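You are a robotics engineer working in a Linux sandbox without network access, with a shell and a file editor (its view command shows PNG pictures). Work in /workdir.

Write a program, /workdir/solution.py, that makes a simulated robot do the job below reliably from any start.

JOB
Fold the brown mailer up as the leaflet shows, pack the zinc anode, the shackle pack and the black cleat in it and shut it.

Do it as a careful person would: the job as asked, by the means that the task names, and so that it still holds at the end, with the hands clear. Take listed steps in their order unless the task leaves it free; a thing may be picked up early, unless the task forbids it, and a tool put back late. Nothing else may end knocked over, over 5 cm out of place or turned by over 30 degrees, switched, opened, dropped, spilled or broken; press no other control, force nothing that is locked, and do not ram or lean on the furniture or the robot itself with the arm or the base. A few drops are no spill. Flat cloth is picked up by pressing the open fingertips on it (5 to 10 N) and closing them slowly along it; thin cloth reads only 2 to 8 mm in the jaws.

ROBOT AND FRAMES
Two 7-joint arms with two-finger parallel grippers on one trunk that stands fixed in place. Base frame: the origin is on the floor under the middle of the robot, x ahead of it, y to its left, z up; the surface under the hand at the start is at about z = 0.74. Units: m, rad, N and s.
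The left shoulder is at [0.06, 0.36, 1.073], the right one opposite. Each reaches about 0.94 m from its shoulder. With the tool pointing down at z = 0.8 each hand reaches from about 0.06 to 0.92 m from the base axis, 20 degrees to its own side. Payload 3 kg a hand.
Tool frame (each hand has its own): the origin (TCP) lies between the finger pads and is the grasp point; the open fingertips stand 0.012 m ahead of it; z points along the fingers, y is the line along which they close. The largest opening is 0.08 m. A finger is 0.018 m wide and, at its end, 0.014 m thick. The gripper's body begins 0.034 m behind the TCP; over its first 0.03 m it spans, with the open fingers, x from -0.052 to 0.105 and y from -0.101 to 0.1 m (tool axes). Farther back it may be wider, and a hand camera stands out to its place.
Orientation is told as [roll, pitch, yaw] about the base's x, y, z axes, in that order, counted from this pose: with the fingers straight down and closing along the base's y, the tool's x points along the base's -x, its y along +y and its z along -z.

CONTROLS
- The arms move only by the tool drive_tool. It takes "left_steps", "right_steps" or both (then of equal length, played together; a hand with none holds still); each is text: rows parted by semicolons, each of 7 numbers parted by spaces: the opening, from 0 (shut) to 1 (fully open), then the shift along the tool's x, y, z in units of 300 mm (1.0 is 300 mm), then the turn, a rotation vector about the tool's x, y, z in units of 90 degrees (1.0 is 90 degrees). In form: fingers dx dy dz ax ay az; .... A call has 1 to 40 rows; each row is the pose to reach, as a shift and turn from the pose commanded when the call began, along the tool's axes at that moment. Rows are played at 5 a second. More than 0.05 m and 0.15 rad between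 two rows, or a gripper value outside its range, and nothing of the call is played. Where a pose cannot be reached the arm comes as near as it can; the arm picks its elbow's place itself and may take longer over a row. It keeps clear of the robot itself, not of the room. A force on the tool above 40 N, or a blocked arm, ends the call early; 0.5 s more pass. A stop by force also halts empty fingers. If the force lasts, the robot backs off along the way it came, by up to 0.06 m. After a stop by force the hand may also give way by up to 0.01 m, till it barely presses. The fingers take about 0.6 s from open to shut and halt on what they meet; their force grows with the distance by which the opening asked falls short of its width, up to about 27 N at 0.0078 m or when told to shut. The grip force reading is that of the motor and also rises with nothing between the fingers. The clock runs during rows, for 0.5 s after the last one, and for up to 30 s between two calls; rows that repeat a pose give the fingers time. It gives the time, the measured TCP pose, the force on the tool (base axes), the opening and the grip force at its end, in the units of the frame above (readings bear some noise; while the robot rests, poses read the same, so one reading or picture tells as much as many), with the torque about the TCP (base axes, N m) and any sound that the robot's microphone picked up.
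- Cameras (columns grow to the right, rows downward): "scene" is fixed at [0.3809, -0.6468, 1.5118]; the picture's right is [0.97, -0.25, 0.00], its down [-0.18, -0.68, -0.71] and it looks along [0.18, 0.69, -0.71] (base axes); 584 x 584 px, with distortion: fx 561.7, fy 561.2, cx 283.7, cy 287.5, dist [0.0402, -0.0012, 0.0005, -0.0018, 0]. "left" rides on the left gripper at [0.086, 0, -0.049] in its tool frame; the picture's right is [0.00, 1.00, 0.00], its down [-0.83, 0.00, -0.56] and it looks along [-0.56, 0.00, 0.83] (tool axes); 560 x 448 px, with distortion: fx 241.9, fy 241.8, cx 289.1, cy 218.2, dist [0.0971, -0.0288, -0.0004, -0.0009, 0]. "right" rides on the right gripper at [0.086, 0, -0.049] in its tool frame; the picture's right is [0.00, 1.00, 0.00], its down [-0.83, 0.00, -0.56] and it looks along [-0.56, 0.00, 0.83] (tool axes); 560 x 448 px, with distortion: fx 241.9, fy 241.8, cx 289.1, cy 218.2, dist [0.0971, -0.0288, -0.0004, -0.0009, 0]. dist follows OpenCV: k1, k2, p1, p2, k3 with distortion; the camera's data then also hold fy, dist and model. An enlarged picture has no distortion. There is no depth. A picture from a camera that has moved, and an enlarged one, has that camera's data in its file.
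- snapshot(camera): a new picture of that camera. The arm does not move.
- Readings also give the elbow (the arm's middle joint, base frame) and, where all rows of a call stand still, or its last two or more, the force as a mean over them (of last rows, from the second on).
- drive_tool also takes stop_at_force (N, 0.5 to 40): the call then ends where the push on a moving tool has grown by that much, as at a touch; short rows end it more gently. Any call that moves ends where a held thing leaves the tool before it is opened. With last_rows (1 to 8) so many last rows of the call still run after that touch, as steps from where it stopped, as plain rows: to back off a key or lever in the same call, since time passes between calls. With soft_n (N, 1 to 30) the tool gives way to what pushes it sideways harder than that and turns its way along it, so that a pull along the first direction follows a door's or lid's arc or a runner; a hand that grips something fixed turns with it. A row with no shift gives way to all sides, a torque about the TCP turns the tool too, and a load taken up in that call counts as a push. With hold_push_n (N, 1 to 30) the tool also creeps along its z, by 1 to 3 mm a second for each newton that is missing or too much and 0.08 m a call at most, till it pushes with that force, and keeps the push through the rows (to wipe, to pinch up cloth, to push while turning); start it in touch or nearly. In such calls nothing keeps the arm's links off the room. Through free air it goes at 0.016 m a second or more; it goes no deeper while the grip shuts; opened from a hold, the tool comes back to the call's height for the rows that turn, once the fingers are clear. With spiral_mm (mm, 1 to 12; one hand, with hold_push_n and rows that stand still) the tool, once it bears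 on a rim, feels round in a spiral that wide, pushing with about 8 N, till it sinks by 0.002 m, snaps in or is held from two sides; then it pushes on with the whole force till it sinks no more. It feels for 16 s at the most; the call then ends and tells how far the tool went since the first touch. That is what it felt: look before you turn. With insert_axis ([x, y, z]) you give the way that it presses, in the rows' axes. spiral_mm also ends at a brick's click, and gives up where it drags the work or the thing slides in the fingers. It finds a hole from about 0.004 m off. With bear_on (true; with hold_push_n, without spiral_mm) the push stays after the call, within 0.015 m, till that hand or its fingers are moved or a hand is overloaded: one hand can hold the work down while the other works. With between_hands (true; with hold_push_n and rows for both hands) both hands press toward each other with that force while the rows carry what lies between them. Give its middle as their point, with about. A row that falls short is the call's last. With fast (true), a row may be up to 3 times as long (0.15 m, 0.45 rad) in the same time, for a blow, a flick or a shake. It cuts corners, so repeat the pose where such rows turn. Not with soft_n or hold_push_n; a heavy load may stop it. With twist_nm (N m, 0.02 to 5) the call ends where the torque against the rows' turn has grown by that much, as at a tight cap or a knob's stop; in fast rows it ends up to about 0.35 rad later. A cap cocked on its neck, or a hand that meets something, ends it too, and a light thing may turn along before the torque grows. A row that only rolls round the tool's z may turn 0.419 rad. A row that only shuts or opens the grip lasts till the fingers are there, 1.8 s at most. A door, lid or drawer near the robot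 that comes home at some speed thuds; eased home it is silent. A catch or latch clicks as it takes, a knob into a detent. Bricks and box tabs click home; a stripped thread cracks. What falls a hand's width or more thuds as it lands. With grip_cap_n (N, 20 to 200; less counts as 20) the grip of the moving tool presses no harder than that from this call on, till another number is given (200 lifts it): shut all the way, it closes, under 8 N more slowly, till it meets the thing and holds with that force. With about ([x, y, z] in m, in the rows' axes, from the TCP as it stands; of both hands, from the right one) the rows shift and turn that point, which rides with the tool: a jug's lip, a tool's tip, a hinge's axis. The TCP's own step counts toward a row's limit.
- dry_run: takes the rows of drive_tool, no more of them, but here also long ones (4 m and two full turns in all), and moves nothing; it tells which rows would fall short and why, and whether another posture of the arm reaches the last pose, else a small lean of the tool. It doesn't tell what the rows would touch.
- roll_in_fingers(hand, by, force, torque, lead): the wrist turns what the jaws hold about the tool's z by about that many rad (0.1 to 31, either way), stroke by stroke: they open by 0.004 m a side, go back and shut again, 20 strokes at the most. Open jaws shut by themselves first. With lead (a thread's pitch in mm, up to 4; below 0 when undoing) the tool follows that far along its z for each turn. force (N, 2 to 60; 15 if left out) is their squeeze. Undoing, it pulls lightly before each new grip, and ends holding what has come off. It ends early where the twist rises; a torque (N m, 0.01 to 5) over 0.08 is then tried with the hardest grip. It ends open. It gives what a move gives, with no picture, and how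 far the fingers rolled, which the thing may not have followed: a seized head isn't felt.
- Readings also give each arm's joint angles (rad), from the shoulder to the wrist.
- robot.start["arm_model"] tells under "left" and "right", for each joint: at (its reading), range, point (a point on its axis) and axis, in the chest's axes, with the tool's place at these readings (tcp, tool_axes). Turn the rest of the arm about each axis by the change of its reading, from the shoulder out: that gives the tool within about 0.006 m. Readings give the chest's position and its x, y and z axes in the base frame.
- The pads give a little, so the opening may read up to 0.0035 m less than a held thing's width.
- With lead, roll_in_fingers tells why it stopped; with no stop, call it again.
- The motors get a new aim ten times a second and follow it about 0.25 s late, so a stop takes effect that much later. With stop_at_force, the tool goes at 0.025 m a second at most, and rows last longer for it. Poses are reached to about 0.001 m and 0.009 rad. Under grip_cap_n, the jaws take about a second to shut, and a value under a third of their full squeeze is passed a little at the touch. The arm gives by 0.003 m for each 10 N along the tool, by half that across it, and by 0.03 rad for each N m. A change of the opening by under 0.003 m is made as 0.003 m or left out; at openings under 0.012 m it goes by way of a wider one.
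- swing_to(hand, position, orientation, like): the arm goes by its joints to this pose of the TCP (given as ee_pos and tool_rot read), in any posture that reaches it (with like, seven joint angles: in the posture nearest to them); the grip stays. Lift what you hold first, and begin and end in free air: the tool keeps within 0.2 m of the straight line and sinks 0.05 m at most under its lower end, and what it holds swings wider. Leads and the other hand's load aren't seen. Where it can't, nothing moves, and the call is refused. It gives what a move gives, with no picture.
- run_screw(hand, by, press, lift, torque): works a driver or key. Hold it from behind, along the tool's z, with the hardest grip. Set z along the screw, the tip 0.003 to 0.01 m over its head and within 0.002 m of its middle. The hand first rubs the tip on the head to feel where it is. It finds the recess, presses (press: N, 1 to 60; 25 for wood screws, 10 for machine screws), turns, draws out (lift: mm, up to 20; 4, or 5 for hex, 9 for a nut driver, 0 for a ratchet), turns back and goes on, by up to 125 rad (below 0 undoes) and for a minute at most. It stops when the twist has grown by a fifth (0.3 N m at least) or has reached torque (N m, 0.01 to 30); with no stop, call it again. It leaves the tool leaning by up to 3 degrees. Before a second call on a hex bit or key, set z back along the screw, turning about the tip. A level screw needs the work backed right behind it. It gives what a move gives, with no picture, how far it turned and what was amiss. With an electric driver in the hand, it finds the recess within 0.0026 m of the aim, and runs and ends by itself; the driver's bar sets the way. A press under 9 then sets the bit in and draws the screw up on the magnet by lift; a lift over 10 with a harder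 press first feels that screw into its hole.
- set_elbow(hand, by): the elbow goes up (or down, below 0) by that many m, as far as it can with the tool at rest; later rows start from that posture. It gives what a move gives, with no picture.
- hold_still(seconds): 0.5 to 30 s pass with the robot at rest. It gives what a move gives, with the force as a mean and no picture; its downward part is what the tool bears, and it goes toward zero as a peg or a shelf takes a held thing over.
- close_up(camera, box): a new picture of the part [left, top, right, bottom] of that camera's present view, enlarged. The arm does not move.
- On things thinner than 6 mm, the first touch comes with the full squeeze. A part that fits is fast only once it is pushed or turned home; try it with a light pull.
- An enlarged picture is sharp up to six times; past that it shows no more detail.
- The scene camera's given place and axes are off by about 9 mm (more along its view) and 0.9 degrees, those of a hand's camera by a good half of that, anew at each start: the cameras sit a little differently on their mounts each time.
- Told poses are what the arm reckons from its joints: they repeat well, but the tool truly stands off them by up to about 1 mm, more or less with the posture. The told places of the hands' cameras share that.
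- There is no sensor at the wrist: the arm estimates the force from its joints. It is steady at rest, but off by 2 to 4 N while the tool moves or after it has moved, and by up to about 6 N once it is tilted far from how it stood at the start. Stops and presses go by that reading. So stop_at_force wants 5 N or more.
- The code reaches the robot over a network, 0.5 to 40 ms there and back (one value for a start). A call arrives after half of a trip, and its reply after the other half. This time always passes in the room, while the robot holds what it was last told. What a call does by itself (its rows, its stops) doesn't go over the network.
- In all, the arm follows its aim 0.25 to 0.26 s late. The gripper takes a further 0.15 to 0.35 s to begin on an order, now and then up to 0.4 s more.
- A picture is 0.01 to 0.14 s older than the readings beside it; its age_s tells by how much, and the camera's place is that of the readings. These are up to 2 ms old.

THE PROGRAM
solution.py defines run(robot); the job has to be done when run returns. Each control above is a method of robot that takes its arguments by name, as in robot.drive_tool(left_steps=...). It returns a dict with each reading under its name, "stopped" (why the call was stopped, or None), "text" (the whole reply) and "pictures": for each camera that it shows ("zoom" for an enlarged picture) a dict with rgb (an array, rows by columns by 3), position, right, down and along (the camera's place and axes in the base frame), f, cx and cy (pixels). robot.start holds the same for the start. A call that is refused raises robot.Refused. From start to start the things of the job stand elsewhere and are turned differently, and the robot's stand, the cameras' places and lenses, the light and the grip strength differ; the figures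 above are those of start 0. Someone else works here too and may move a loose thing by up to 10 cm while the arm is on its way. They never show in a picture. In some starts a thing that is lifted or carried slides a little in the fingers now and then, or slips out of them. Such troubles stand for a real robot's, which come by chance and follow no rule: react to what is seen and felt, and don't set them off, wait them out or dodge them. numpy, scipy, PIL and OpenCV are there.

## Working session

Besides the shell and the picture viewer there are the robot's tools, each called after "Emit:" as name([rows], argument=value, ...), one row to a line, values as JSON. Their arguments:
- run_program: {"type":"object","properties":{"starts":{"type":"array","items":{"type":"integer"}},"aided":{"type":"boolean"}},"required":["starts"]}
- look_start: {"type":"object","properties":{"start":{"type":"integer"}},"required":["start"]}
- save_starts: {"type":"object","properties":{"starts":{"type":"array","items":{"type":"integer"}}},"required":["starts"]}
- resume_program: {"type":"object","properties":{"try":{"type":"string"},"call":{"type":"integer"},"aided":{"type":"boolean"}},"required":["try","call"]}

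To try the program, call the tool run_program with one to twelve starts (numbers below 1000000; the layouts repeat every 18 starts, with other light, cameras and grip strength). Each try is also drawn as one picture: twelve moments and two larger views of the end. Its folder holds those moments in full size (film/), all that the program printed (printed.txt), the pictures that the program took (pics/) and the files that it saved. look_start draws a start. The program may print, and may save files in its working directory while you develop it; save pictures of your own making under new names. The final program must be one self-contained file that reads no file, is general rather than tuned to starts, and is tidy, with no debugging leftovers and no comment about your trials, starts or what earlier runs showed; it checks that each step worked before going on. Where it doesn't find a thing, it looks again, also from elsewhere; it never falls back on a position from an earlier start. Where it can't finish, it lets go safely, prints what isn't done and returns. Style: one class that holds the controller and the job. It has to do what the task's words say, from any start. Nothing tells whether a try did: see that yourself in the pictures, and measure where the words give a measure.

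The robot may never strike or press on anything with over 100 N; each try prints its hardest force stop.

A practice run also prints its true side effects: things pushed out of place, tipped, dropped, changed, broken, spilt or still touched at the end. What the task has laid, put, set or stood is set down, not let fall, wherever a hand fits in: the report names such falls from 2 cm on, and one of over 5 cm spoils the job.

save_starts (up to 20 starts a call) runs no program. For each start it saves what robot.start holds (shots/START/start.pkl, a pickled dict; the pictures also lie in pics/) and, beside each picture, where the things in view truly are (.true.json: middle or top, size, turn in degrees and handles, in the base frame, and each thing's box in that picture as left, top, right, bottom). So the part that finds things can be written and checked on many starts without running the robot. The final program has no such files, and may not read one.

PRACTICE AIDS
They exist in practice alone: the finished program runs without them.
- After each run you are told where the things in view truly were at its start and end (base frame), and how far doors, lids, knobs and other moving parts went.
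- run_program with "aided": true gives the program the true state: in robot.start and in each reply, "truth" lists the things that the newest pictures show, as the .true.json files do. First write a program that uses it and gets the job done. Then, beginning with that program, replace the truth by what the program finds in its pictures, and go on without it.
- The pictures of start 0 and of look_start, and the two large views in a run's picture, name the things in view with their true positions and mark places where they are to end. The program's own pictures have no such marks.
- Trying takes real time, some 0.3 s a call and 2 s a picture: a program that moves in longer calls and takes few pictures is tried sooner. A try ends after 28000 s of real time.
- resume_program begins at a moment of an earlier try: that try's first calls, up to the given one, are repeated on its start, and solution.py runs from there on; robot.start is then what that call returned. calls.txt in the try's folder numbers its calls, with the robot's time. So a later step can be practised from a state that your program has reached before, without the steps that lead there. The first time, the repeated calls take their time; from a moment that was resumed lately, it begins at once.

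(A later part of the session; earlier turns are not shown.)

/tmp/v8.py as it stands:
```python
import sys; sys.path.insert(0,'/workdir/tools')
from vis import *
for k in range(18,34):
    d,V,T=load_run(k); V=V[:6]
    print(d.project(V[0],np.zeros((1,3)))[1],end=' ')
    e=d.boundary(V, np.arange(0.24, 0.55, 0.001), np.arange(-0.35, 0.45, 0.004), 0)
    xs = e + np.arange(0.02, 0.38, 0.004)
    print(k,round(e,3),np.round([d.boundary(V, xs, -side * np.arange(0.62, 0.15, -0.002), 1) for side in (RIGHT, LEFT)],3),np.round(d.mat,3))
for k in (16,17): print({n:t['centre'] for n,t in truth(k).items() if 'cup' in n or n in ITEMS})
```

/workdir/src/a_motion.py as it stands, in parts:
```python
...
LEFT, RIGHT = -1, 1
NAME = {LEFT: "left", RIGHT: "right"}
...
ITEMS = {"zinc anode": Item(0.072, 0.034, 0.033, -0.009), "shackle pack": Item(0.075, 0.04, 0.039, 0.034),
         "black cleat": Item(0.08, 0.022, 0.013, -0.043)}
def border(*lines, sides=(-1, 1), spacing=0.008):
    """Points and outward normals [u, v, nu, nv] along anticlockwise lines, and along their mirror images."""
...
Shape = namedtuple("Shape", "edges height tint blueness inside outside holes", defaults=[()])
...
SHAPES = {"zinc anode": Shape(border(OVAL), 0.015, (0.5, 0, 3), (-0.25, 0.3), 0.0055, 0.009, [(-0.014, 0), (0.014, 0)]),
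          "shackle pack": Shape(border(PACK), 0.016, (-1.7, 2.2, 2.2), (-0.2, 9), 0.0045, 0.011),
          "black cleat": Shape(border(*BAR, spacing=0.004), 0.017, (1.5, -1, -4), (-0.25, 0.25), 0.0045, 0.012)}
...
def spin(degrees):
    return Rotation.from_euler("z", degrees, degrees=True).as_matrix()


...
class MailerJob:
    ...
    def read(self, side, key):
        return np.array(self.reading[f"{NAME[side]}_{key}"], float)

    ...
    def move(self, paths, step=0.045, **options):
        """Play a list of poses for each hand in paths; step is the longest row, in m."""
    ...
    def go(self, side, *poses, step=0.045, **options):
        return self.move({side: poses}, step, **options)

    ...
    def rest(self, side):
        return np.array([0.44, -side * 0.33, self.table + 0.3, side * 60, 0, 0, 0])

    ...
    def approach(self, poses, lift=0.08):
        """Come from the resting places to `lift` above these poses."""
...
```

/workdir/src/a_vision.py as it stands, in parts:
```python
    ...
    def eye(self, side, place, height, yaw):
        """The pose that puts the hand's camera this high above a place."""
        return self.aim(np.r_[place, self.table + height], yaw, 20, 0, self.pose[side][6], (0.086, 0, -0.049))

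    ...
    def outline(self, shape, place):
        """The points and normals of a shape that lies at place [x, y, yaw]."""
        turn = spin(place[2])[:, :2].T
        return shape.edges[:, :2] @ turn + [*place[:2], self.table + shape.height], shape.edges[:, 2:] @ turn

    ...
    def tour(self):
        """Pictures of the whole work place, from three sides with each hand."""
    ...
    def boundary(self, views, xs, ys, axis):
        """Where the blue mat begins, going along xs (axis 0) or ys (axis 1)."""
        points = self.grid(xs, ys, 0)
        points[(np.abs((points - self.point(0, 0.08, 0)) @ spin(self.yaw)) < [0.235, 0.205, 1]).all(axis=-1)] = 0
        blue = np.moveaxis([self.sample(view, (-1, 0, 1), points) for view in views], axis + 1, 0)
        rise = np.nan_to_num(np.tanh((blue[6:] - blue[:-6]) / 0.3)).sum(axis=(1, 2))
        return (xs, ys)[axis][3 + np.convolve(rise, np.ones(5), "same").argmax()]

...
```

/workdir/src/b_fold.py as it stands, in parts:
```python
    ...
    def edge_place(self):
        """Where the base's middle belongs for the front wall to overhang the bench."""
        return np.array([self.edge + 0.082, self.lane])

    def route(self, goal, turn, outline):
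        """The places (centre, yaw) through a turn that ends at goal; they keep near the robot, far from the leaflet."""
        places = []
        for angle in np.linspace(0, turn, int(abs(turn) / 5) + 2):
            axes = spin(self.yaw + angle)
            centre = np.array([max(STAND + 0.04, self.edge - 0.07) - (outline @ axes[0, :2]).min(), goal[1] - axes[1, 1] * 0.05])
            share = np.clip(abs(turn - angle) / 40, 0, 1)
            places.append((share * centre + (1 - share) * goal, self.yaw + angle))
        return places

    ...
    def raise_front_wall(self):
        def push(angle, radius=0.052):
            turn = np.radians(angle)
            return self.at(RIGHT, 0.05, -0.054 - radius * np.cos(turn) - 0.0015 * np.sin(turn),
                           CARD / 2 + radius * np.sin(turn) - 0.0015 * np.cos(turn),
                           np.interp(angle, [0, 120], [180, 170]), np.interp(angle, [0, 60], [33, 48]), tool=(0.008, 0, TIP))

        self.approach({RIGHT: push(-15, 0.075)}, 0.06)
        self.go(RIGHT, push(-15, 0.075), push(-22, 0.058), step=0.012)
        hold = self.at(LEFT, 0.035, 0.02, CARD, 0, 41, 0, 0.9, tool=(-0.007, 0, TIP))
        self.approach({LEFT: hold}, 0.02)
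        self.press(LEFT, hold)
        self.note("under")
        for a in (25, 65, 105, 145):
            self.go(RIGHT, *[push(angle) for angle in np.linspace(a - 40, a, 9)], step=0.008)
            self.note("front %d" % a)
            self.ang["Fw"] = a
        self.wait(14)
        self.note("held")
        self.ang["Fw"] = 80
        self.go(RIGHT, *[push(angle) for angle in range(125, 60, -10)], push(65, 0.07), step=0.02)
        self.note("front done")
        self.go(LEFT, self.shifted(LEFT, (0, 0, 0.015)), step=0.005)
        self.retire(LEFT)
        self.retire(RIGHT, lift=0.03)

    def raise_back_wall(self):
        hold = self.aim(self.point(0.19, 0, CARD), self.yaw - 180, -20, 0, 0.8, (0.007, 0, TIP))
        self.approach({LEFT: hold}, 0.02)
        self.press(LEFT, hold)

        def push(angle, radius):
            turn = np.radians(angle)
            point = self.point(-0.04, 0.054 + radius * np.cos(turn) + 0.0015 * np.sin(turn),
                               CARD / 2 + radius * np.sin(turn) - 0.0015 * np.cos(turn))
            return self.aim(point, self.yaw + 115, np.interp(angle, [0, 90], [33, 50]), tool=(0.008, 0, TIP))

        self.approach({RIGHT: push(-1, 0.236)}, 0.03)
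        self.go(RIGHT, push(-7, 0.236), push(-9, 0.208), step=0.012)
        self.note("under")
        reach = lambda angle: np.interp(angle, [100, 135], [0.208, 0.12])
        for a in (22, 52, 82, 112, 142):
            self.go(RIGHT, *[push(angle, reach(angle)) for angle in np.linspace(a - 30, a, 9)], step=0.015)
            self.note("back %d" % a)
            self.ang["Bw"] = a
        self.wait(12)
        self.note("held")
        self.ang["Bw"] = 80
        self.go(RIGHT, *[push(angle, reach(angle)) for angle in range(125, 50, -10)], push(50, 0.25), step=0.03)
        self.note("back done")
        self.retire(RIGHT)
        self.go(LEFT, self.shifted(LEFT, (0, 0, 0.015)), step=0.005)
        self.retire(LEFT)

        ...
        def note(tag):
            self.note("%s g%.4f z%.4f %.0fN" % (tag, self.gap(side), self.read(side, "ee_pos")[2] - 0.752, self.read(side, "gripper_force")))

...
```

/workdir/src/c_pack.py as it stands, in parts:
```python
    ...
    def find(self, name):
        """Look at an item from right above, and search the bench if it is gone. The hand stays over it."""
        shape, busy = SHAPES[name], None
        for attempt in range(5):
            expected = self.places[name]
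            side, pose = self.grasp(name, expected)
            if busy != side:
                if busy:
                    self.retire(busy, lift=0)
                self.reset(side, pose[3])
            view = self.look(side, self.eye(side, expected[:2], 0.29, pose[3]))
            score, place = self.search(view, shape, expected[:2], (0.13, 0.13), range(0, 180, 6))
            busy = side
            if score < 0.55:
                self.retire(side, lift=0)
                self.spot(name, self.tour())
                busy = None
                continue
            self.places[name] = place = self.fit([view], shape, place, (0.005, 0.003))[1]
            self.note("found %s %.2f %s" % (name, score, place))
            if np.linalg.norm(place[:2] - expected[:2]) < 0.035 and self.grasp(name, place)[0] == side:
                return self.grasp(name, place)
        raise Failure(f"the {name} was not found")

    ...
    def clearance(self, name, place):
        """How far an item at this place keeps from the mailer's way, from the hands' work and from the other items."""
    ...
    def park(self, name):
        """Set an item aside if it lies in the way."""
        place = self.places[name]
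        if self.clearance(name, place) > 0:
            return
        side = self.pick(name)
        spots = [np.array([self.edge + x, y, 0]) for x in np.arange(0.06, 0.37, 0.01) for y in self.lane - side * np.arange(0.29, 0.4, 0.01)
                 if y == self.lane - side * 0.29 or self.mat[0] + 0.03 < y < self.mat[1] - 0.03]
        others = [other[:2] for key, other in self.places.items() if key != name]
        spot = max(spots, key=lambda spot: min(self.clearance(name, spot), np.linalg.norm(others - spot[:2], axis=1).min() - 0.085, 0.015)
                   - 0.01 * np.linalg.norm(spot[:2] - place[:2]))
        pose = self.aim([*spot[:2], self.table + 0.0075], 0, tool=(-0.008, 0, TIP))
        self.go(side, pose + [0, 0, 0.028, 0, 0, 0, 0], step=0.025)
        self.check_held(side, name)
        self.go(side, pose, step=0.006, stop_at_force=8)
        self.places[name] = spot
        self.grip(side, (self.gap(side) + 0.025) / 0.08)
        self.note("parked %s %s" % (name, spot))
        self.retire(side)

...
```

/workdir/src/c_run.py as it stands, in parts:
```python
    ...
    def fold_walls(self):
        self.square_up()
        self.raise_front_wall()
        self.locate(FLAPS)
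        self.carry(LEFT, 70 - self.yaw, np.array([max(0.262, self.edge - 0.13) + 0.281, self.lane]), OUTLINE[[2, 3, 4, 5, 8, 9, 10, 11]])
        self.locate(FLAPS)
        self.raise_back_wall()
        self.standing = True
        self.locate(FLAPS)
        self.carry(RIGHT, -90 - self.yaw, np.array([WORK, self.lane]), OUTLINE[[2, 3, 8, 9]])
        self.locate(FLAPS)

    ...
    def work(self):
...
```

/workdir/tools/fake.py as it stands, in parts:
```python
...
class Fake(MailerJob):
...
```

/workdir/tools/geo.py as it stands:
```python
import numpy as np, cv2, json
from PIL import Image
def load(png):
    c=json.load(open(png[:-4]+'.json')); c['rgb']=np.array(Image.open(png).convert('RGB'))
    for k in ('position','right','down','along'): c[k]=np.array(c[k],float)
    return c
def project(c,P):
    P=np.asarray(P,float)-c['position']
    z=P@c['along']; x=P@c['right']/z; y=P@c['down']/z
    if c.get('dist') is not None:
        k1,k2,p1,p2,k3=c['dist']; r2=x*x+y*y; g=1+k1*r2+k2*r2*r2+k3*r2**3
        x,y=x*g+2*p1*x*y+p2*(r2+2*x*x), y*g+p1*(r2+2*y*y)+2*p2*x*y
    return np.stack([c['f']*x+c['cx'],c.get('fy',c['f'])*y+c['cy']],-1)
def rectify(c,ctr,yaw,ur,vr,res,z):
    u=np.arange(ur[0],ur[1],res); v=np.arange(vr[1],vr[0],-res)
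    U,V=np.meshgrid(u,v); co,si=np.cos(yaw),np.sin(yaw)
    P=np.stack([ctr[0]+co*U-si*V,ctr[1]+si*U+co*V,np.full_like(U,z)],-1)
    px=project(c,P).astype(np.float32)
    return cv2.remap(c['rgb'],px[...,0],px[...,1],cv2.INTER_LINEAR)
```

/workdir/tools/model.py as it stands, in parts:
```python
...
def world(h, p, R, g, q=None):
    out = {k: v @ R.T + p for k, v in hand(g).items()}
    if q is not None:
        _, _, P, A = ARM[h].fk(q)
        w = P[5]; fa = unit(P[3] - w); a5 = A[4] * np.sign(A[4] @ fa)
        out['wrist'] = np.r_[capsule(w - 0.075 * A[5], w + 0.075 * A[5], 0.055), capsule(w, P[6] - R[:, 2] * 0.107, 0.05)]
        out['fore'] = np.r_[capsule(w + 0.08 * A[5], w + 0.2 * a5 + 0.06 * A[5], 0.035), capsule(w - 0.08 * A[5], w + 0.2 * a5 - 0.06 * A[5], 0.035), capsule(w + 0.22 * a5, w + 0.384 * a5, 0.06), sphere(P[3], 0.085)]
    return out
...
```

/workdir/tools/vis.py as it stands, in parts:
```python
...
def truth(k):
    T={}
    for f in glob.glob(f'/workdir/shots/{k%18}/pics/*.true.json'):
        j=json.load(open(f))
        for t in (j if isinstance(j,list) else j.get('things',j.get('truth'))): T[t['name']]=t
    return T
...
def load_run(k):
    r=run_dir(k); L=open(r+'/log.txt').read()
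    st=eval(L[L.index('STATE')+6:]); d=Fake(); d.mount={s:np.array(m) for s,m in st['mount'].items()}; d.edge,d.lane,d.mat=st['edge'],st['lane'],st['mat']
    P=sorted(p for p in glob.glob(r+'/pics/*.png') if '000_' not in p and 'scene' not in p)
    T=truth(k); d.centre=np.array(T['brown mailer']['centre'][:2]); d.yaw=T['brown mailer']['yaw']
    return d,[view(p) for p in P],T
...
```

```bash
cd /workdir; python3 - <<'EOF'
p='src/a_vision.py'; s=open(p).read()
s=s.replace(".all(axis=-1)] = 0",".all(axis=-1)] = np.nan")
open(p,'w').write(s)
p='src/b_fold.py'; s=open(p).read()
s=s.replace("self.edge + 0.082","self.edge + 0.066").replace("self.edge - 0.07)","self.edge - 0.08)")
open(p,'w').write(s)
p='src/c_run.py'; s=open(p).read()
s=s.replace("max(0.262, self.edge - 0.13) + 0.281","max(self.edge + 0.135, min(self.edge + 0.244, 0.543))")
open(p,'w').write(s)
p='src/c_pack.py'; s=open(p).read()
s=s.replace("self.eye(side, expected[:2], 0.29, pose[3]))","self.eye(side, expected[:2], 0.29, pose[3] if expected[0] < 0.66 else side * 90))")
s=s.replace("if score < 0.55:","if score < (0.68 if attempt else 0.8):")
open(p,'w').write(s)
EOF
python3 /tmp/v8.py | head -8
cat > tools/sim.py <<'EOF'
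import sys; sys.path.insert(0,'/workdir/tools')
from vis import *
EDGE=dict(enumerate([.378,.428,.378,.278,.328,.328,.328,.378,.328,.328,.378,.328,.428,.378,.428,.378,.428,.328]))
MID=dict(enumerate([-.04,-.04,.06,-.04,.01,.01,.06,.11,-.04,.06,.01,.01,.01,.06,.06,.01,-.04,.01]))
class Sim(Fake):
    def __init__(s,k):
        Fake.__init__(s,EDGE[k],np.clip(MID[k],-0.02,0.05)); s.k=k; s.mat=[MID[k]-0.368,MID[k]+0.368]; s.holding=None; s.T=T=truth(k); s.seen={}
        s.centre=np.array(T['brown mailer']['centre'][:2]); s.yaw=T['brown mailer']['yaw']
        s.places={n:np.array(T[n]['centre'][:2]+[T[n]['yaw']%180]) for n in ITEMS}
        drive=s.robot.drive_tool
    def survey(s): s.robot.quiet=True; s.tour(); s.robot.quiet=False
    def look(s,side,*p): s.go(side,*p,p[-1],p[-1]); return {}
    def search(s,view,shape,middle,reach,yaws):
        for n in ITEMS:
            if shape is SHAPES[n]: return 1,s.places[n]
        return 1,np.r_[s.centre,s.yaw]
    def fit(s,views,shape,place,*a,**k): return 1,place
    locate=MailerJob.locate
    def check_held(s,side,name): pass
    def pick(s,name): s.holding=name; return MailerJob.pick(s,name)
    def park(s,name):
        p=s.places[name].copy(); MailerJob.park(s,name); s.holding=None
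        if (p!=s.places[name]).any(): print('parked',name,p,s.places[name],'clear %.3f'%s.clearance(name,s.places[name]))
    def pack(s,name): MailerJob.pack(s,name); s.holding=None; del s.places[name]
    def call(s,control,**kw):
        r=MailerJob.call(s,control,**kw); s.clicks=2
        if s.robot.quiet or control!='drive_tool': return r
        fn='>'.join([f.name for f in traceback.extract_stack() if f.filename=='<string>' and f.name not in ('call','move','go')][-2:])
        for h in H:
            if h+'_steps' not in kw: continue
            for k,P in world(h,*s.robot.cmd[h],s.robot.q[h]).items():
                if P[:,2].min()>0.83: continue
                obs=[(n,p,np.r_[ITEMS[n][:2],0.034]/2) for n,p in s.places.items() if n!=s.holding]
                obs+=[('cup',np.array([s.edge+0.327,s.mat[1]+0.07,0]),np.array([0.018,0.018,0.05])),('rack',np.array([s.edge+0.327,s.mat[1]+0.22,0]),np.array([0.02,0.11,0.07]))]
                for n,p,half in obs:
                    dd=np.linalg.norm(np.maximum(np.abs((P-[p[0],p[1],0.74])@spin(p[2]))-half,0),axis=1).min()
                    if dd<0.006: print('#%d %s: %s.%s-%s %.0f'%(s.robot.n,fn,h[0],k,n,dd*1e3))
        return r
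    def wait(s,t): MailerJob.wait(s,t)
    def route(s,goal,turn,outline):
        r=MailerJob.route(s,goal,turn,outline)
        if traceback.extract_stack()[-2].name!='clearance':
            for n,p in s.places.items():
                C=np.multiply([(-1,-1),(1,-1),(1,1),(-1,1),(0,0)],ITEMS[n][:2])/2@spin(p[2])[:2,:2].T+p[:2]
                m=min(-cv2.pointPolygonTest(cv2.convexHull(np.float32(outline@spin(y)[:2,:2].T+c)),tuple(q),True) for c,y in r for q in C)
                if m<0.008: print('route hits',n,'%.0f'%(m*1e3))
            m=max((outline@spin(y)[0,:2]).max()+c[0] for c,y in r)-s.edge
            if m>0.4: print('route reaches edge+%.3f'%m)
        return r
    def swing_flap(s,side,a,b): s.ang['LR'[side>0]+'ow']=b; MailerJob.swing_flap(s,side,a,b)
    def seat(s,side):
        s.ang.update({'LR'[side>0]+k:v for k,v in (('ow',90),('wt',90),('iw',90))}); MailerJob.seat(s,side)
if __name__=='__main__':
    for k in map(int,sys.argv[2:]):
        print('=====',k); d=Sim(k)
        try:
            if sys.argv[1]=='all': d.work()
            else:
                d.move({side:d.rest(side) for side in NAME})
                for n in ITEMS: d.park(n)
                d.fold_walls()
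                if sys.argv[1]=='pack':
                    d.ang.update({a+k:90 for a in 'LR' for k in ('ow','wt','iw','Fe','Be')},Fw=90,Bw=90)
                    for n in ITEMS: d.pack(n)
        except Failure as e: print('FAIL',e)
        print('t %.0f'%d.robot.t)
EOF
time python3 tools/sim.py all 3 2>&1 | cut -c1-260
```

```text
[ True] 18 0.378 [-0.408  0.326] [-0.408  0.326]
[ True] 19 0.428 [-0.406  0.328] [-0.406  0.328]
[ True] 20 0.379 [-0.31  0.43] [-0.31  0.43]
[ True] 21 0.28 [-0.406  0.328] [-0.406  0.328]
[ True] 22 0.327 [-0.358  0.38 ] [-0.358  0.38 ]
[ True] 23 0.329 [-0.358  0.378] [-0.358  0.378]
[ True] 24 0.329 [-0.308  0.426] [-0.308  0.426]
[ True] 25 0.38 [-0.258  0.474] [-0.258  0.474]
===== 3
#18 persist>park (15 rows): l.own 214@14, l.j4 5@14
#19 persist>park (5 rows): l.j4 20@0, l.own 219@0
#20 park>grip (1 rows): l.own 244@0
#21 park>retire (10 rows): l.j4 2@0, l.own 213@0
parked zinc anode [ 0.36   0.155 62.   ] [0.338 0.28  0.   ] clear 0.023
#24 park>pick (6 rows): r.own 235@2
#25 park>pick (4 rows): r.own 254@0
#27 park>pick (3 rows): r.own 249@2
#28 persist>park (6 rows): r.own 239@5
#29 persist>park (5 rows): r.own 245@0
#31 park>retire (10 rows): r.own 225@1, r.j4 39@1
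parked shackle pack [  0.372  -0.266 135.   ] [ 0.368 -0.32   0.   ] clear 0.020
#39 persist>park: l.body-cup 3
#40 park>grip: l.body-cup 3
parked black cleat [ 0.446  0.288 16.   ] [0.598 0.29  0.   ] clear 0.022
#44 square_up>approach (10 rows): r.cam-leaflet -37@9
#45 fold_walls>square_up (6 rows): r.cam-leaflet -41@5
#46 fold_walls>square_up (36 rows): r.cam-leaflet -38@0
#47 fold_walls>square_up (3 rows): r.own 254@2
#48 square_up>retire (10 rows): r.j4 40@0, r.own 225@0
#53 fold_walls>raise_front_wall (7 rows): r.body-stand 5@4, r.block-stand 0@4
#58 fold_walls>raise_front_wall (10 rows): r.block-stand 0@0
#61 fold_walls>raise_front_wall (9 rows): r.body-Fw -1@8
#63 fold_walls>raise_front_wall (8 rows): r.body-Fw -1@0
#89 raise_back_wall>press (2 rows): l.body-leaflet 11@1
#90 raise_back_wall>press (6 rows): l.body-leaflet 8@5
#90 raise_back_wall>press: l.cam-black cleat 4
#93 fold_walls>raise_back_wall (8 rows): r.block-stand 0@4, r.body-stand 4@4
#94 fold_walls>raise_back_wall (9 rows): r.block-stand 3@0
#97 fold_walls>raise_back_wall (12 rows): r.body-tuck -1@10, r.block-tuck -1@8, r.block-lid -1@11
#98 fold_walls>raise_back_wall (9 rows): r.body-lid -1@6, r.body-tuck 0@4, r.body-Llidwg -1@8, r.cam-tuck -1@8, r.block-lid -1@8, r.block-Llidwg -0@8
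#100 fold_walls>raise_back_wall (18 rows): r.body-lid -1@0, r.body-tuck -1@2, r.block-lid -0@2, r.block-Llidwg 0@2, r.l7-lid -1@0, r.l7-tuck -1@2, r.l7-Llidwg -0@0, r.l6-tuck 2@0, r.block-tuck -1@4
#102 fold_walls>raise_back_wall (3 rows): l.body-leaflet 10@0
#109 fold_walls>carry (4 rows): r.wrist-tuck 2@3
#110 pinch>grip (1 rows): r.wrist-tuck 2@0
#111 fold_walls>carry (38 rows): r.body-lid -1@8, r.cam-Rlidwg -1@0, r.l7-lid -1@4, r.l7-tuck -1@6, r.l7-Rlidwg -1@4, r.l6-tuck -1@6, r.wrist-tuck -1@2, r.body-Rlidwg -1@6, r.cam-lid 1@2, r.block-lid -1@6
#135 fold_sides>fold_ears (5 rows): r.cam-Fw -1@4, r.cam-RFe 1@4
#165 fold_sides>fold_ears (5 rows): l.cam-Fw -1@4, l.cam-LFe 1@4
#175 fold_sides>fold_ears (5 rows): ARMS l.body/r.block 14@4
#180 fold_sides>lift_flap (8 rows): r.body-lid -1@7, r.body-Rlidwg -1@4, r.l7-Rlidwg -1@7
#185 fold_sides>lift_flap (8 rows): r.body-lid -1@0, r.body-Rlidwg -1@2, r.l7-Rlidwg -0@0
#190 fold_sides>hold_lid (8 rows): r.body-Rlidwg -1@2, r.body-leaflet 5@7
#191 fold_sides>hold_lid (4 rows): r.body-leaflet 1@3
#192 pinch>grip (1 rows): r.body-leaflet 1@0
#193 fold_sides>hold_lid (9 rows): r.body-leaflet 1@0
#196 fold_sides>roll_side (34 rows): l.body-Liw -1@26
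#201 roll_side>seat (3 rows): l.body-Low -1@2, l.body-Lwt -1@2, l.body-Liw -1@2
#202 seat>grip (1 rows): l.body-Low -1@0, l.body-Lwt -1@0, l.body-Liw -1@0
#214 fold_sides>lift_flap (8 rows): l.body-lid -1@4, l.body-Llidwg -1@6, l.l7-Llidwg -0@4
#219 fold_sides>lift_flap (8 rows): l.body-lid -1@2, l.body-Llidwg -1@0, l.l7-Llidwg -0@2
#222 fold_sides>roll_side (34 rows): r.body-Riw -1@26
#227 roll_side>seat (3 rows): r.body-Row -1@2, r.body-Rwt -1@2, r.body-Riw -1@2
#228 seat>grip (1 rows): r.body-Row -1@0, r.body-Rwt -1@0, r.body-Riw -1@0
#238 pack>pick (6 rows): l.own 220@2, l.j4 22@2
#244 persist>pack (3 rows): l.body-Low 2@2, l.body-Lwt 1@2, l.body-Liw 2@2, l.body-Row 1@2, l.body-Rwt 1@2, l.body-Riw 1@2
#245 pack>grip (1 rows): l.body-Low 2@0, l.body-Lwt 1@0, l.body-Liw 2@0, l.body-Row 1@0, l.body-Rwt 1@0, l.body-Riw 1@0
#250 pack>pick (6 rows): r.j4 8@2, r.own 215@2
#251 pack>pick (4 rows): r.own 235@0
#252 pick>grip (1 rows): r.own 240@0
#253 pack>pick (3 rows): r.own 229@2
#254 persist>pack (10 rows): r.own 229@0
#256 persist>pack (3 rows): r.body-Row 1@2, r.body-Rwt 1@2, r.body-Riw 1@2
#257 pack>grip (1 rows): r.body-Row 1@0, r.body-Rwt 1@0, r.body-Riw 1@0
#263 pack>pick: l.body-cup 4
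#264 pick>grip: l.body-cup 4
#268 persist>pack (3 rows): l.body-Low 1@2, l.body-Lwt 1@2, l.body-Liw 1@2
#269 pack>grip (1 rows): l.body-Low 1@0, l.body-Lwt 1@0, l.body-Liw 1@0
#279 fold_wing>approach (12 rows): r.body-leaflet -12@11, r.l7-leaflet 10@11
#280 shut>fold_wing (2 rows): r.body-leaflet -18@1, r.l7-leaflet 4@1
#281 shut>fold_wing (8 rows): r.body-leaflet -12@0, r.l7-leaflet 10@0
#296 fold_wing>approach (12 rows): l.body-leaflet -12@11, l.l7-leaflet 10@11
#297 shut>fold_wing (2 rows): l.body-leaflet -18@1, l.l7-leaflet 4@1
#298 shut>fold_wing (8 rows): l.body-leaflet -12@0, l.l7-leaflet 10@0
t 693
real	2m6.144s
user	2m6.084s
sys	0m0.153s
```

```bash
cd /workdir; python3 - <<'EOF'
p='src/b_fold.py'; s=open(p).read()
s=s.replace("np.interp(angle, [0, 60], [33, 48])","np.interp(angle, [-15, 0, 60], [23, 33, 48])")
s=s.replace('''        self.approach({RIGHT: push(-15, 0.075)}, 0.06)
        self.go(RIGHT, push(-15, 0.075), push(-22, 0.058), step=0.012)''','''        self.approach({RIGHT: push(-16, 0.075)}, 0.06)
        self.go(RIGHT, push(-16, 0.075), push(-21, 0.059), step=0.012)''')
s=s.replace("self.yaw - 180, -20, 0, 0.8","self.yaw - 180, -15, 0, 0.8")
s=s.replace("np.interp(angle, [0, 90], [33, 50])","np.interp(angle, [-5, 0, 90], [23, 33, 50])")
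s=s.replace('''        self.approach({RIGHT: push(-1, 0.236)}, 0.03)
        self.go(RIGHT, push(-7, 0.236), push(-9, 0.208), step=0.012)''','''        self.approach({RIGHT: push(-5.3, 0.236)}, 0.06)
        self.go(RIGHT, push(-5.3, 0.236), push(-5.8, 0.215), step=0.012)''')
s=s.replace("np.interp(angle, [100, 135], [0.208, 0.12])","np.interp(angle, [-5, 0, 100, 135], [0.215, 0.208, 0.208, 0.12])")
s=s.replace("for angle in np.linspace(a - 30, a, 9)], step=0.015)\n            self.note(\"back %d\" % a)","for angle in np.linspace(max(a - 30, -3), a, 9)], step=0.015)\n            self.note(\"back %d\" % a)")
open(p,'w').write(s)
p='src/c_run.py'; s=open(p).read()
s=s.replace("self.edge + 0.244","self.edge + 0.246")
open(p,'w').write(s)
p='src/c_pack.py'; s=open(p).read()
old=s[s.index("        spots = ["):s.index("        others = ")]
new='''        spots = [np.array([x, y, 0]) for x in np.arange(max(0.41, self.edge + 0.06), self.edge + 0.37, 0.01) for y in self.lane - side * np.arange(0.29, 0.4, 0.01)
                 if y == self.lane - side * 0.29 or self.mat[0] + 0.05 < y < self.mat[1] - 0.05]
'''
s=s.replace(old,new); open(p,'w').write(s)
p='tools/sim.py'; s=open(p).read()
s=s.replace("            else:\n                d.move(","            else:\n                d.solid=sys.argv[1]=='walls'\n                d.move(")
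open(p,'w').write(s)
EOF
(python3 tools/sim.py pack 0 1 2 3 4 5 6 7 8 > /tmp/s1 2>&1 &  python3 tools/sim.py pack 9 10 11 12 13 14 15 16 17 > /tmp/s2 2>&1; wait); cat /tmp/s1 /tmp/s2 | cut -c1-170
```

```text
===== 0
#3 pick>find (18 rows): l.body-leaflet -16@16
#4 park>pick (19 rows): l.body-leaflet -22@2, l.l7-leaflet 5@4, l.block-leaflet -15@18, l.tip-leaflet 1@18, l.fing-leaflet 7@18
#5 park>pick (4 rows): l.body-leaflet -8@3, l.block-leaflet -22@3, l.l7-leaflet 8@3, l.tip-leaflet -5@3, l.fing-leaflet 1@3
#6 pick>grip (1 rows): l.body-leaflet -8@0, l.block-leaflet -22@0, l.l7-leaflet 8@0, l.tip-leaflet 2@0, l.fing-leaflet 8@0
#7 park>pick (3 rows): l.body-leaflet -5@0, l.block-leaflet -18@0, l.l7-leaflet 11@0, l.tip-leaflet 5@0, l.fing-leaflet 11@0
#8 park (3 rows): l.block-leaflet 4@0
parked zinc anode [ 0.785  0.22  11.   ] [0.738 0.27  0.   ] clear 0.013
parked shackle pack [ 0.643 -0.305 30.   ] [ 0.638 -0.32   0.   ] clear 0.020
parked black cleat [ 0.457  0.272 80.   ] [0.598 0.27  0.   ] clear 0.019
#34 square_up>approach (11 rows): l.cam-leaflet -15@10
#35 fold_walls>square_up (6 rows): l.cam-leaflet -19@5
#36 fold_walls>square_up (35 rows): l.cam-leaflet -16@0
#83 fold_walls>raise_back_wall (7 rows): r.block-stand 11@4
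t 331
===== 1
parked shackle pack [ 0.653 -0.292 77.   ] [ 0.648 -0.32   0.   ] clear 0.018
#17 park>pick (4 rows): l.body-leaflet 12@3
#18 pick>grip (1 rows): l.body-leaflet 12@0
#19 park>pick (3 rows): l.body-leaflet 15@0
parked black cleat [ 0.752  0.227 73.   ] [0.748 0.27  0.   ] clear 0.019
t 346
===== 2
parked shackle pack [ 0.542 -0.297 14.   ] [ 0.598 -0.25   0.   ] clear 0.020
parked black cleat [  0.456   0.307 122.   ] [0.738 0.34  0.   ] clear 0.019
#73 fold_walls>raise_back_wall (7 rows): r.block-stand 11@4
t 307
===== 3
parked zinc anode [ 0.36   0.155 62.   ] [0.59 0.27 0.  ] clear 0.013
#14 park>pick (6 rows): r.own 235@2
#15 park>pick (4 rows): r.own 254@0
#17 park>pick (3 rows): r.own 249@2
#18 park (6 rows): r.own 252@0
parked shackle pack [  0.372  -0.266 135.   ] [ 0.41 -0.32  0.  ] clear 0.020
parked black cleat [ 0.446  0.288 16.   ] [0.42 0.27 0.  ] clear 0.018
#34 square_up>approach (10 rows): r.cam-leaflet -37@9
#35 fold_walls>square_up (6 rows): r.cam-leaflet -41@5
#36 fold_walls>square_up (36 rows): r.cam-leaflet -38@0
#37 fold_walls>square_up (3 rows): r.own 254@2
#38 square_up>retire (10 rows): r.j4 40@0, r.own 225@0
#43 fold_walls>raise_front_wall (7 rows): r.block-stand 6@6
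#48 fold_walls>raise_front_wall (10 rows): r.block-stand 10@0
#79 raise_back_wall>press (2 rows): l.body-leaflet 11@1
#80 raise_back_wall>press (6 rows): l.body-leaflet 8@5
#83 fold_walls>raise_back_wall (7 rows): r.block-stand 5@4
#92 fold_walls>raise_back_wall (3 rows): l.body-leaflet 10@0
t 322
===== 4
parked zinc anode [  0.525   0.265 166.   ] [0.59 0.31 0.  ] clear 0.018
parked shackle pack [ 0.518 -0.314 74.   ] [ 0.42 -0.3   0.  ] clear 0.021
parked black cleat [  0.48    0.361 101.   ] [0.42 0.32 0.  ] clear 0.018
#83 fold_walls>raise_back_wall (7 rows): r.block-stand 11@4
t 318
===== 5
#3 pick>find (19 rows): l.body-leaflet 10@16
#4 park>pick (20 rows): l.body-leaflet 4@2, l.block-leaflet 10@19
#5 park>pick (4 rows): l.body-leaflet 1@3, l.block-leaflet 4@3, l.tip-leaflet 13@3
#6 pick>grip (1 rows): l.body-leaflet 1@0, l.block-leaflet 4@0
#7 park>pick (3 rows): l.body-leaflet 4@0, l.block-leaflet 7@0
parked zinc anode [ 0.709  0.176 49.   ] [0.69 0.31 0.  ] clear 0.023
#15 park>pick (4 rows): r.body-leaflet 14@3
#16 pick>grip (1 rows): r.body-leaflet 14@0
parked shackle pack [ 0.663 -0.258 72.   ] [ 0.66 -0.29  0.  ] clear 0.020
parked black cleat [  0.568   0.274 134.   ] [0.59 0.3  0.  ] clear 0.014
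#92 fold_walls>raise_back_wall (7 rows): r.block-stand 11@4
t 357
===== 6
parked zinc anode [ 0.551  0.381 32.   ] [0.59 0.37 0.  ] clear 0.018
#13 pick>find (13 rows): l.body-leaflet 2@10
#14 park>pick (14 rows): l.body-leaflet -6@13, l.block-leaflet 2@13, l.tip-leaflet 11@13
#15 park>pick (4 rows): l.body-leaflet -12@3, l.block-leaflet -4@3, l.tip-leaflet 5@3, l.fing-leaflet 11@3, l.l7-leaflet 15@3
#16 pick>grip (1 rows): l.body-leaflet -12@0, l.block-leaflet -4@0, l.l7-leaflet 15@0
#17 park>pick (3 rows): l.body-leaflet -9@0, l.block-leaflet -1@0
#18 park (3 rows): l.block-leaflet 15@0
parked black cleat [  0.717   0.338 141.   ] [0.69 0.34 0.  ] clear 0.019
#28 square_up>retire (11 rows): l.own 243@1
#73 fold_walls>raise_back_wall (7 rows): r.block-stand 11@4
t 315
===== 7
#4 park>pick (23 rows): r.body-leaflet 14@22
#5 park>pick (4 rows): r.body-leaflet 8@3
#6 pick>grip (1 rows): r.body-leaflet 8@0
#7 park>pick (3 rows): r.body-leaflet 11@0
parked shackle pack [  0.714  -0.195 116.   ] [ 0.718 -0.24   0.   ] clear 0.010
#63 fold_walls>raise_back_wall (7 rows): r.block-stand 11@4
#119 pack>pick (21 rows): l.body-leaflet 13@20
#120 pack>pick (4 rows): l.body-leaflet 7@3
#120 pack>pick: l.body-cup 2
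#121 pick>grip (1 rows): l.body-leaflet 7@0
#121 pick>grip: l.body-cup 2
#122 pack>pick (3 rows): l.body-leaflet 10@0
t 305
===== 8
parked black cleat [ 0.418  0.168 71.   ] [0.42 0.27 0.  ] clear 0.018
#73 fold_walls>raise_back_wall (7 rows): r.block-stand 11@4
#106 pack>pick: l.body-cup 2
#107 pick>grip: l.body-cup 2
t 320
===== 9
parked shackle pack [ 0.411 -0.134  6.   ] [ 0.41 -0.25  0.  ] clear 0.020
parked black cleat [  0.565   0.358 134.   ] [0.6  0.36 0.  ] clear 0.024
#24 square_up>approach (13 rows): l.block-leaflet -17@12, l.body-leaflet -0@12, l.l7-leaflet 12@12, l.tip-leaflet 4@12, l.fing-leaflet 10@12
#25 fold_walls>square_up (6 rows): l.body-leaflet -4@5, l.block-leaflet -21@5, l.l7-leaflet 8@5, l.tip-leaflet 0@5, l.fing-leaflet 6@5
#26 fold_walls>square_up (40 rows): l.body-leaflet 0@0, l.block-leaflet -17@0, l.l7-leaflet 12@0, l.tip-leaflet 5@0, l.fing-leaflet 11@0
#37 square_up>retire (11 rows): l.own 241@1
#82 fold_walls>raise_back_wall (7 rows): r.block-stand 11@4
t 329
===== 10
parked zinc anode [ 0.448  0.302 21.   ] [0.588 0.31  0.   ] clear 0.016
parked shackle pack [  0.516  -0.316 101.   ] [ 0.598 -0.3    0.   ] clear 0.025
parked black cleat [ 0.468  0.173 78.   ] [0.688 0.3   0.   ] clear 0.019
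#83 fold_walls>raise_back_wall (7 rows): r.block-stand 11@4
t 321
===== 11
parked zinc anode [  0.596   0.254 134.   ] [0.6  0.31 0.  ] clear 0.023
parked shackle pack [  0.499  -0.3   153.   ] [ 0.42 -0.3   0.  ] clear 0.021
#24 park>pick (14 rows): l.body-leaflet 9@13
#25 park>pick (4 rows): l.body-leaflet 3@3
#26 pick>grip (1 rows): l.body-leaflet 3@0
#27 park>pick (3 rows): l.body-leaflet 6@0
parked black cleat [  0.695   0.254 136.   ] [0.42 0.3  0.  ] clear 0.018
#83 fold_walls>raise_back_wall (7 rows): r.block-stand 11@4
t 319
===== 12
parked zinc anode [  0.504   0.241 155.   ] [0.698 0.31  0.   ] clear 0.023
parked shackle pack [ 0.6   -0.266 99.   ] [ 0.598 -0.29   0.   ] clear 0.020
parked black cleat [0.607 0.264 5.   ] [0.598 0.3   0.   ] clear 0.019
t 323
===== 13
parked zinc anode [  0.464   0.41  135.   ] [0.738 0.34  0.   ] clear 0.013
parked shackle pack [  0.706  -0.241 140.   ] [ 0.708 -0.25   0.   ] clear 0.020
#82 fold_walls>raise_back_wall (7 rows): r.block-stand 11@4
t 348
===== 14
parked zinc anode [  0.766   0.275 170.   ] [0.658 0.35  0.   ] clear 0.023
parked shackle pack [  0.531  -0.236 173.   ] [ 0.598 -0.25   0.   ] clear 0.020
#24 square_up>approach (13 rows): l.cam-leaflet -69@12, l.body-leaflet -6@12, l.tip-leaflet 6@12, l.fing-leaflet 12@12
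#25 fold_walls>square_up (6 rows): l.body-leaflet -10@5, l.cam-leaflet -73@5, l.tip-leaflet 1@5, l.fing-leaflet 8@5, l.l7-leaflet 14@5
#26 fold_walls>square_up (38 rows): l.body-leaflet -8@0, l.cam-leaflet -70@0, l.tip-leaflet 4@0, l.fing-leaflet 10@0
t 317
===== 15
parked zinc anode [  0.544   0.326 111.   ] [0.588 0.32  0.   ] clear 0.016
#63 fold_walls>raise_back_wall (7 rows): r.block-stand 11@4
#118 pick>find (17 rows): l.body-leaflet -45@14, l.l7-leaflet -9@14
#119 pack>pick (18 rows): l.body-leaflet -51@2, l.l7-leaflet -24@4, l.block-leaflet -43@17, l.fing-leaflet -15@17, l.tip-leaflet -22@17, l.l6-leaflet 5@17, l.wrist-leafle
#120 pack>pick (4 rows): l.body-leaflet -25@3, l.block-leaflet -50@3, l.l7-leaflet -21@3, l.l6-leaflet -1@3, l.tip-leaflet -28@3, l.fing-leaflet -22@3, l.wrist-leaflet 8@
#121 pick>grip (1 rows): l.body-leaflet -25@0, l.block-leaflet -50@0, l.l7-leaflet -21@0, l.l6-leaflet -1@0, l.tip-leaflet -26@0, l.fing-leaflet -20@0, l.wrist-leaflet 8@
#122 pack>pick (3 rows): l.body-leaflet -22@0, l.block-leaflet -46@0, l.l7-leaflet -17@0, l.l6-leaflet 2@0, l.tip-leaflet -23@0, l.fing-leaflet -16@0, l.wrist-leaflet 11@
#123 pack (14 rows): l.body-leaflet -15@0, l.block-leaflet -40@0, l.l7-leaflet -11@0, l.l6-leaflet 9@0, l.tip-leaflet -16@0, l.fing-leaflet -10@0
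t 291
===== 16
parked zinc anode [  0.696   0.234 160.   ] [0.698 0.27  0.   ] clear 0.013
parked shackle pack [ 0.526 -0.354  7.   ] [ 0.598 -0.35   0.   ] clear 0.019
parked black cleat [  0.597   0.279 119.   ] [0.598 0.27  0.   ] clear 0.019
t 352
===== 17
parked zinc anode [ 0.549  0.231 95.   ] [0.59 0.31 0.  ] clear 0.018
#13 pick>find (15 rows): l.body-leaflet -25@12, l.l7-leaflet 11@12
#14 park>pick (16 rows): l.body-leaflet -32@2, l.l7-leaflet -4@4, l.block-leaflet -25@15, l.tip-leaflet -7@15, l.fing-leaflet -1@15
#15 park>pick (4 rows): l.body-leaflet -19@3, l.block-leaflet -31@3, l.l7-leaflet -1@3, l.tip-leaflet -14@3, l.fing-leaflet -8@3
#16 pick>grip (1 rows): l.body-leaflet -19@0, l.block-leaflet -31@0, l.l7-leaflet -1@0, l.tip-leaflet -8@0, l.fing-leaflet -2@0
#17 park>pick (3 rows): l.body-leaflet -16@0, l.block-leaflet -28@0, l.l7-leaflet 2@0, l.tip-leaflet -4@0, l.fing-leaflet 2@0
#18 park (7 rows): l.body-leaflet 2@0, l.block-leaflet -13@0, l.tip-leaflet 10@0
parked black cleat [  0.744   0.142 168.   ] [0.69 0.3  0.  ] clear 0.019
#82 fold_walls>raise_back_wall (7 rows): r.block-stand 11@4
t 338
```

```bash
cd /workdir; python3 - <<'EOF'
import sys; sys.path.insert(0,'/workdir/tools')
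from vis import *
seen=set()
for k in range(18):
    for n,t in truth(k).items():
        if n not in seen and 'brown' not in n: seen.add(n); print(k,n,t.get('centre'),t.get('size'),t.get('foot_top_z'),t.get('yaw'))
L=Shape(border([(0,0.2),(0,-0.2)],sides=[1]),0,(2,0,0),(-0.3,0.3),0.005,0.012)
print(L.edges[:2])
ims=[]
for k in range(18,34):
    d,V,T=load_run(k)
    if k==25: d.edge=0.378
    t0=time.time()
    R=[d.search(v,L,(d.edge+0.48,np.mean(d.mat)),(0.08,0.2),range(-20,21,2)) for v in V[:6]]
    sc,p=max(R,key=lambda f:f[0]); print(k,'%.2f'%sc,p-[d.edge,np.mean(d.mat),0],np.round([r[0] for r in R],2),'%.1f'%(time.time()-t0))
EOF
```

```text
0 zinc anode [0.785, 0.22, 0.748] [0.072, 0.034, 0.016] [0.74, 0.756] -169.0
0 shackle pack [0.643, -0.305, 0.748] [0.075, 0.04, 0.016] [0.74, 0.756] 30.0
0 black cleat [0.457, 0.272, 0.748] [0.08, 0.022, 0.017] [0.74, 0.757] -100.0
0 wing nut [0.625, 0.43, 0.751] [0.042, 0.023, 0.022] [0.74, 0.762] -75.0
0 red pouring cup [0.705, 0.398, 0.77] [0.032, 0.03, 0.04] [0.75, 0.79] -90.0
0 green fin core [0.474, 0.459, 0.749] [0.132, 0.058, 0.017] [0.74, 0.757] -90.0
0 white vent tube [0.705, 0.452, 0.775] [0.013, 0.012, 0.05] [0.75, 0.8] -90.0
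3 drilled block [0.605, 0.47, 0.749] [0.196, 0.048, 0.018] [0.74, 0.758] -90.0
9 brass bush [0.565, 0.625, 0.749] [0.014, 0.013, 0.017] [0.74, 0.757] -90.0
[[ 0.     0.196 -1.    -0.   ]
 [ 0.     0.188 -1.    -0.   ]]
18 0.98 [ 0.493  0.046 -2.   ] [0.   0.9  0.97 0.   0.98 0.97] 0.4
19 0.91 [0.496 0.042 4.   ] [0.   0.79 0.07 0.   0.91 0.09] 0.4
20 0.98 [0.47 0.02 8.  ] [0.   0.98 0.96 0.   0.9  0.96] 0.5
21 0.98 [ 0.506  0.023 -2.   ] [0.07 0.81 0.98 0.07 0.93 0.96] 0.5
22 0.97 [ 0.499 -0.107 -4.   ] [0.05 0.65 0.97 0.07 0.83 0.8 ] 0.4
23 0.97 [ 0.448 -0.104  2.   ] [0.08 0.7  0.97 0.03 0.8  0.84] 0.5
24 0.95 [ 0.448 -0.101 10.   ] [0.05 0.74 0.95 0.06 0.88 0.89] 0.4
25 0.97 [ 0.474  0.101 -6.   ] [0.   0.75 0.75 0.   0.6  0.97] 0.5
26 0.98 [ 0.451 -0.042 12.   ] [0.04 0.63 0.98 0.04 0.81 0.8 ] 0.4
27 0.96 [ 0.483  0.058 -6.   ] [0.03 0.91 0.94 0.05 0.76 0.96] 0.4
28 0.95 [0.506 0.062 0.   ] [0.   0.95 0.08 0.   0.93 0.67] 0.6
29 0.98 [ 0.474 -0.085  6.   ] [0.06 0.61 0.98 0.05 0.77 0.75] 0.4
30 0.97 [ 0.496 -0.013  4.   ] [0.   0.84 0.05 0.   0.97 0.09] 0.6
31 0.97 [0.483 0.007 0.   ] [0.   0.97 0.97 0.   0.96 0.97] 0.6
32 0.91 [ 0.49  -0.068 -8.   ] [0.   0.79 0.06 0.   0.91 0.08] 0.6
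33 0.97 [ 0.493 -0.013  2.   ] [0.   0.8  0.97 0.   0.94 0.9 ] 0.5
```

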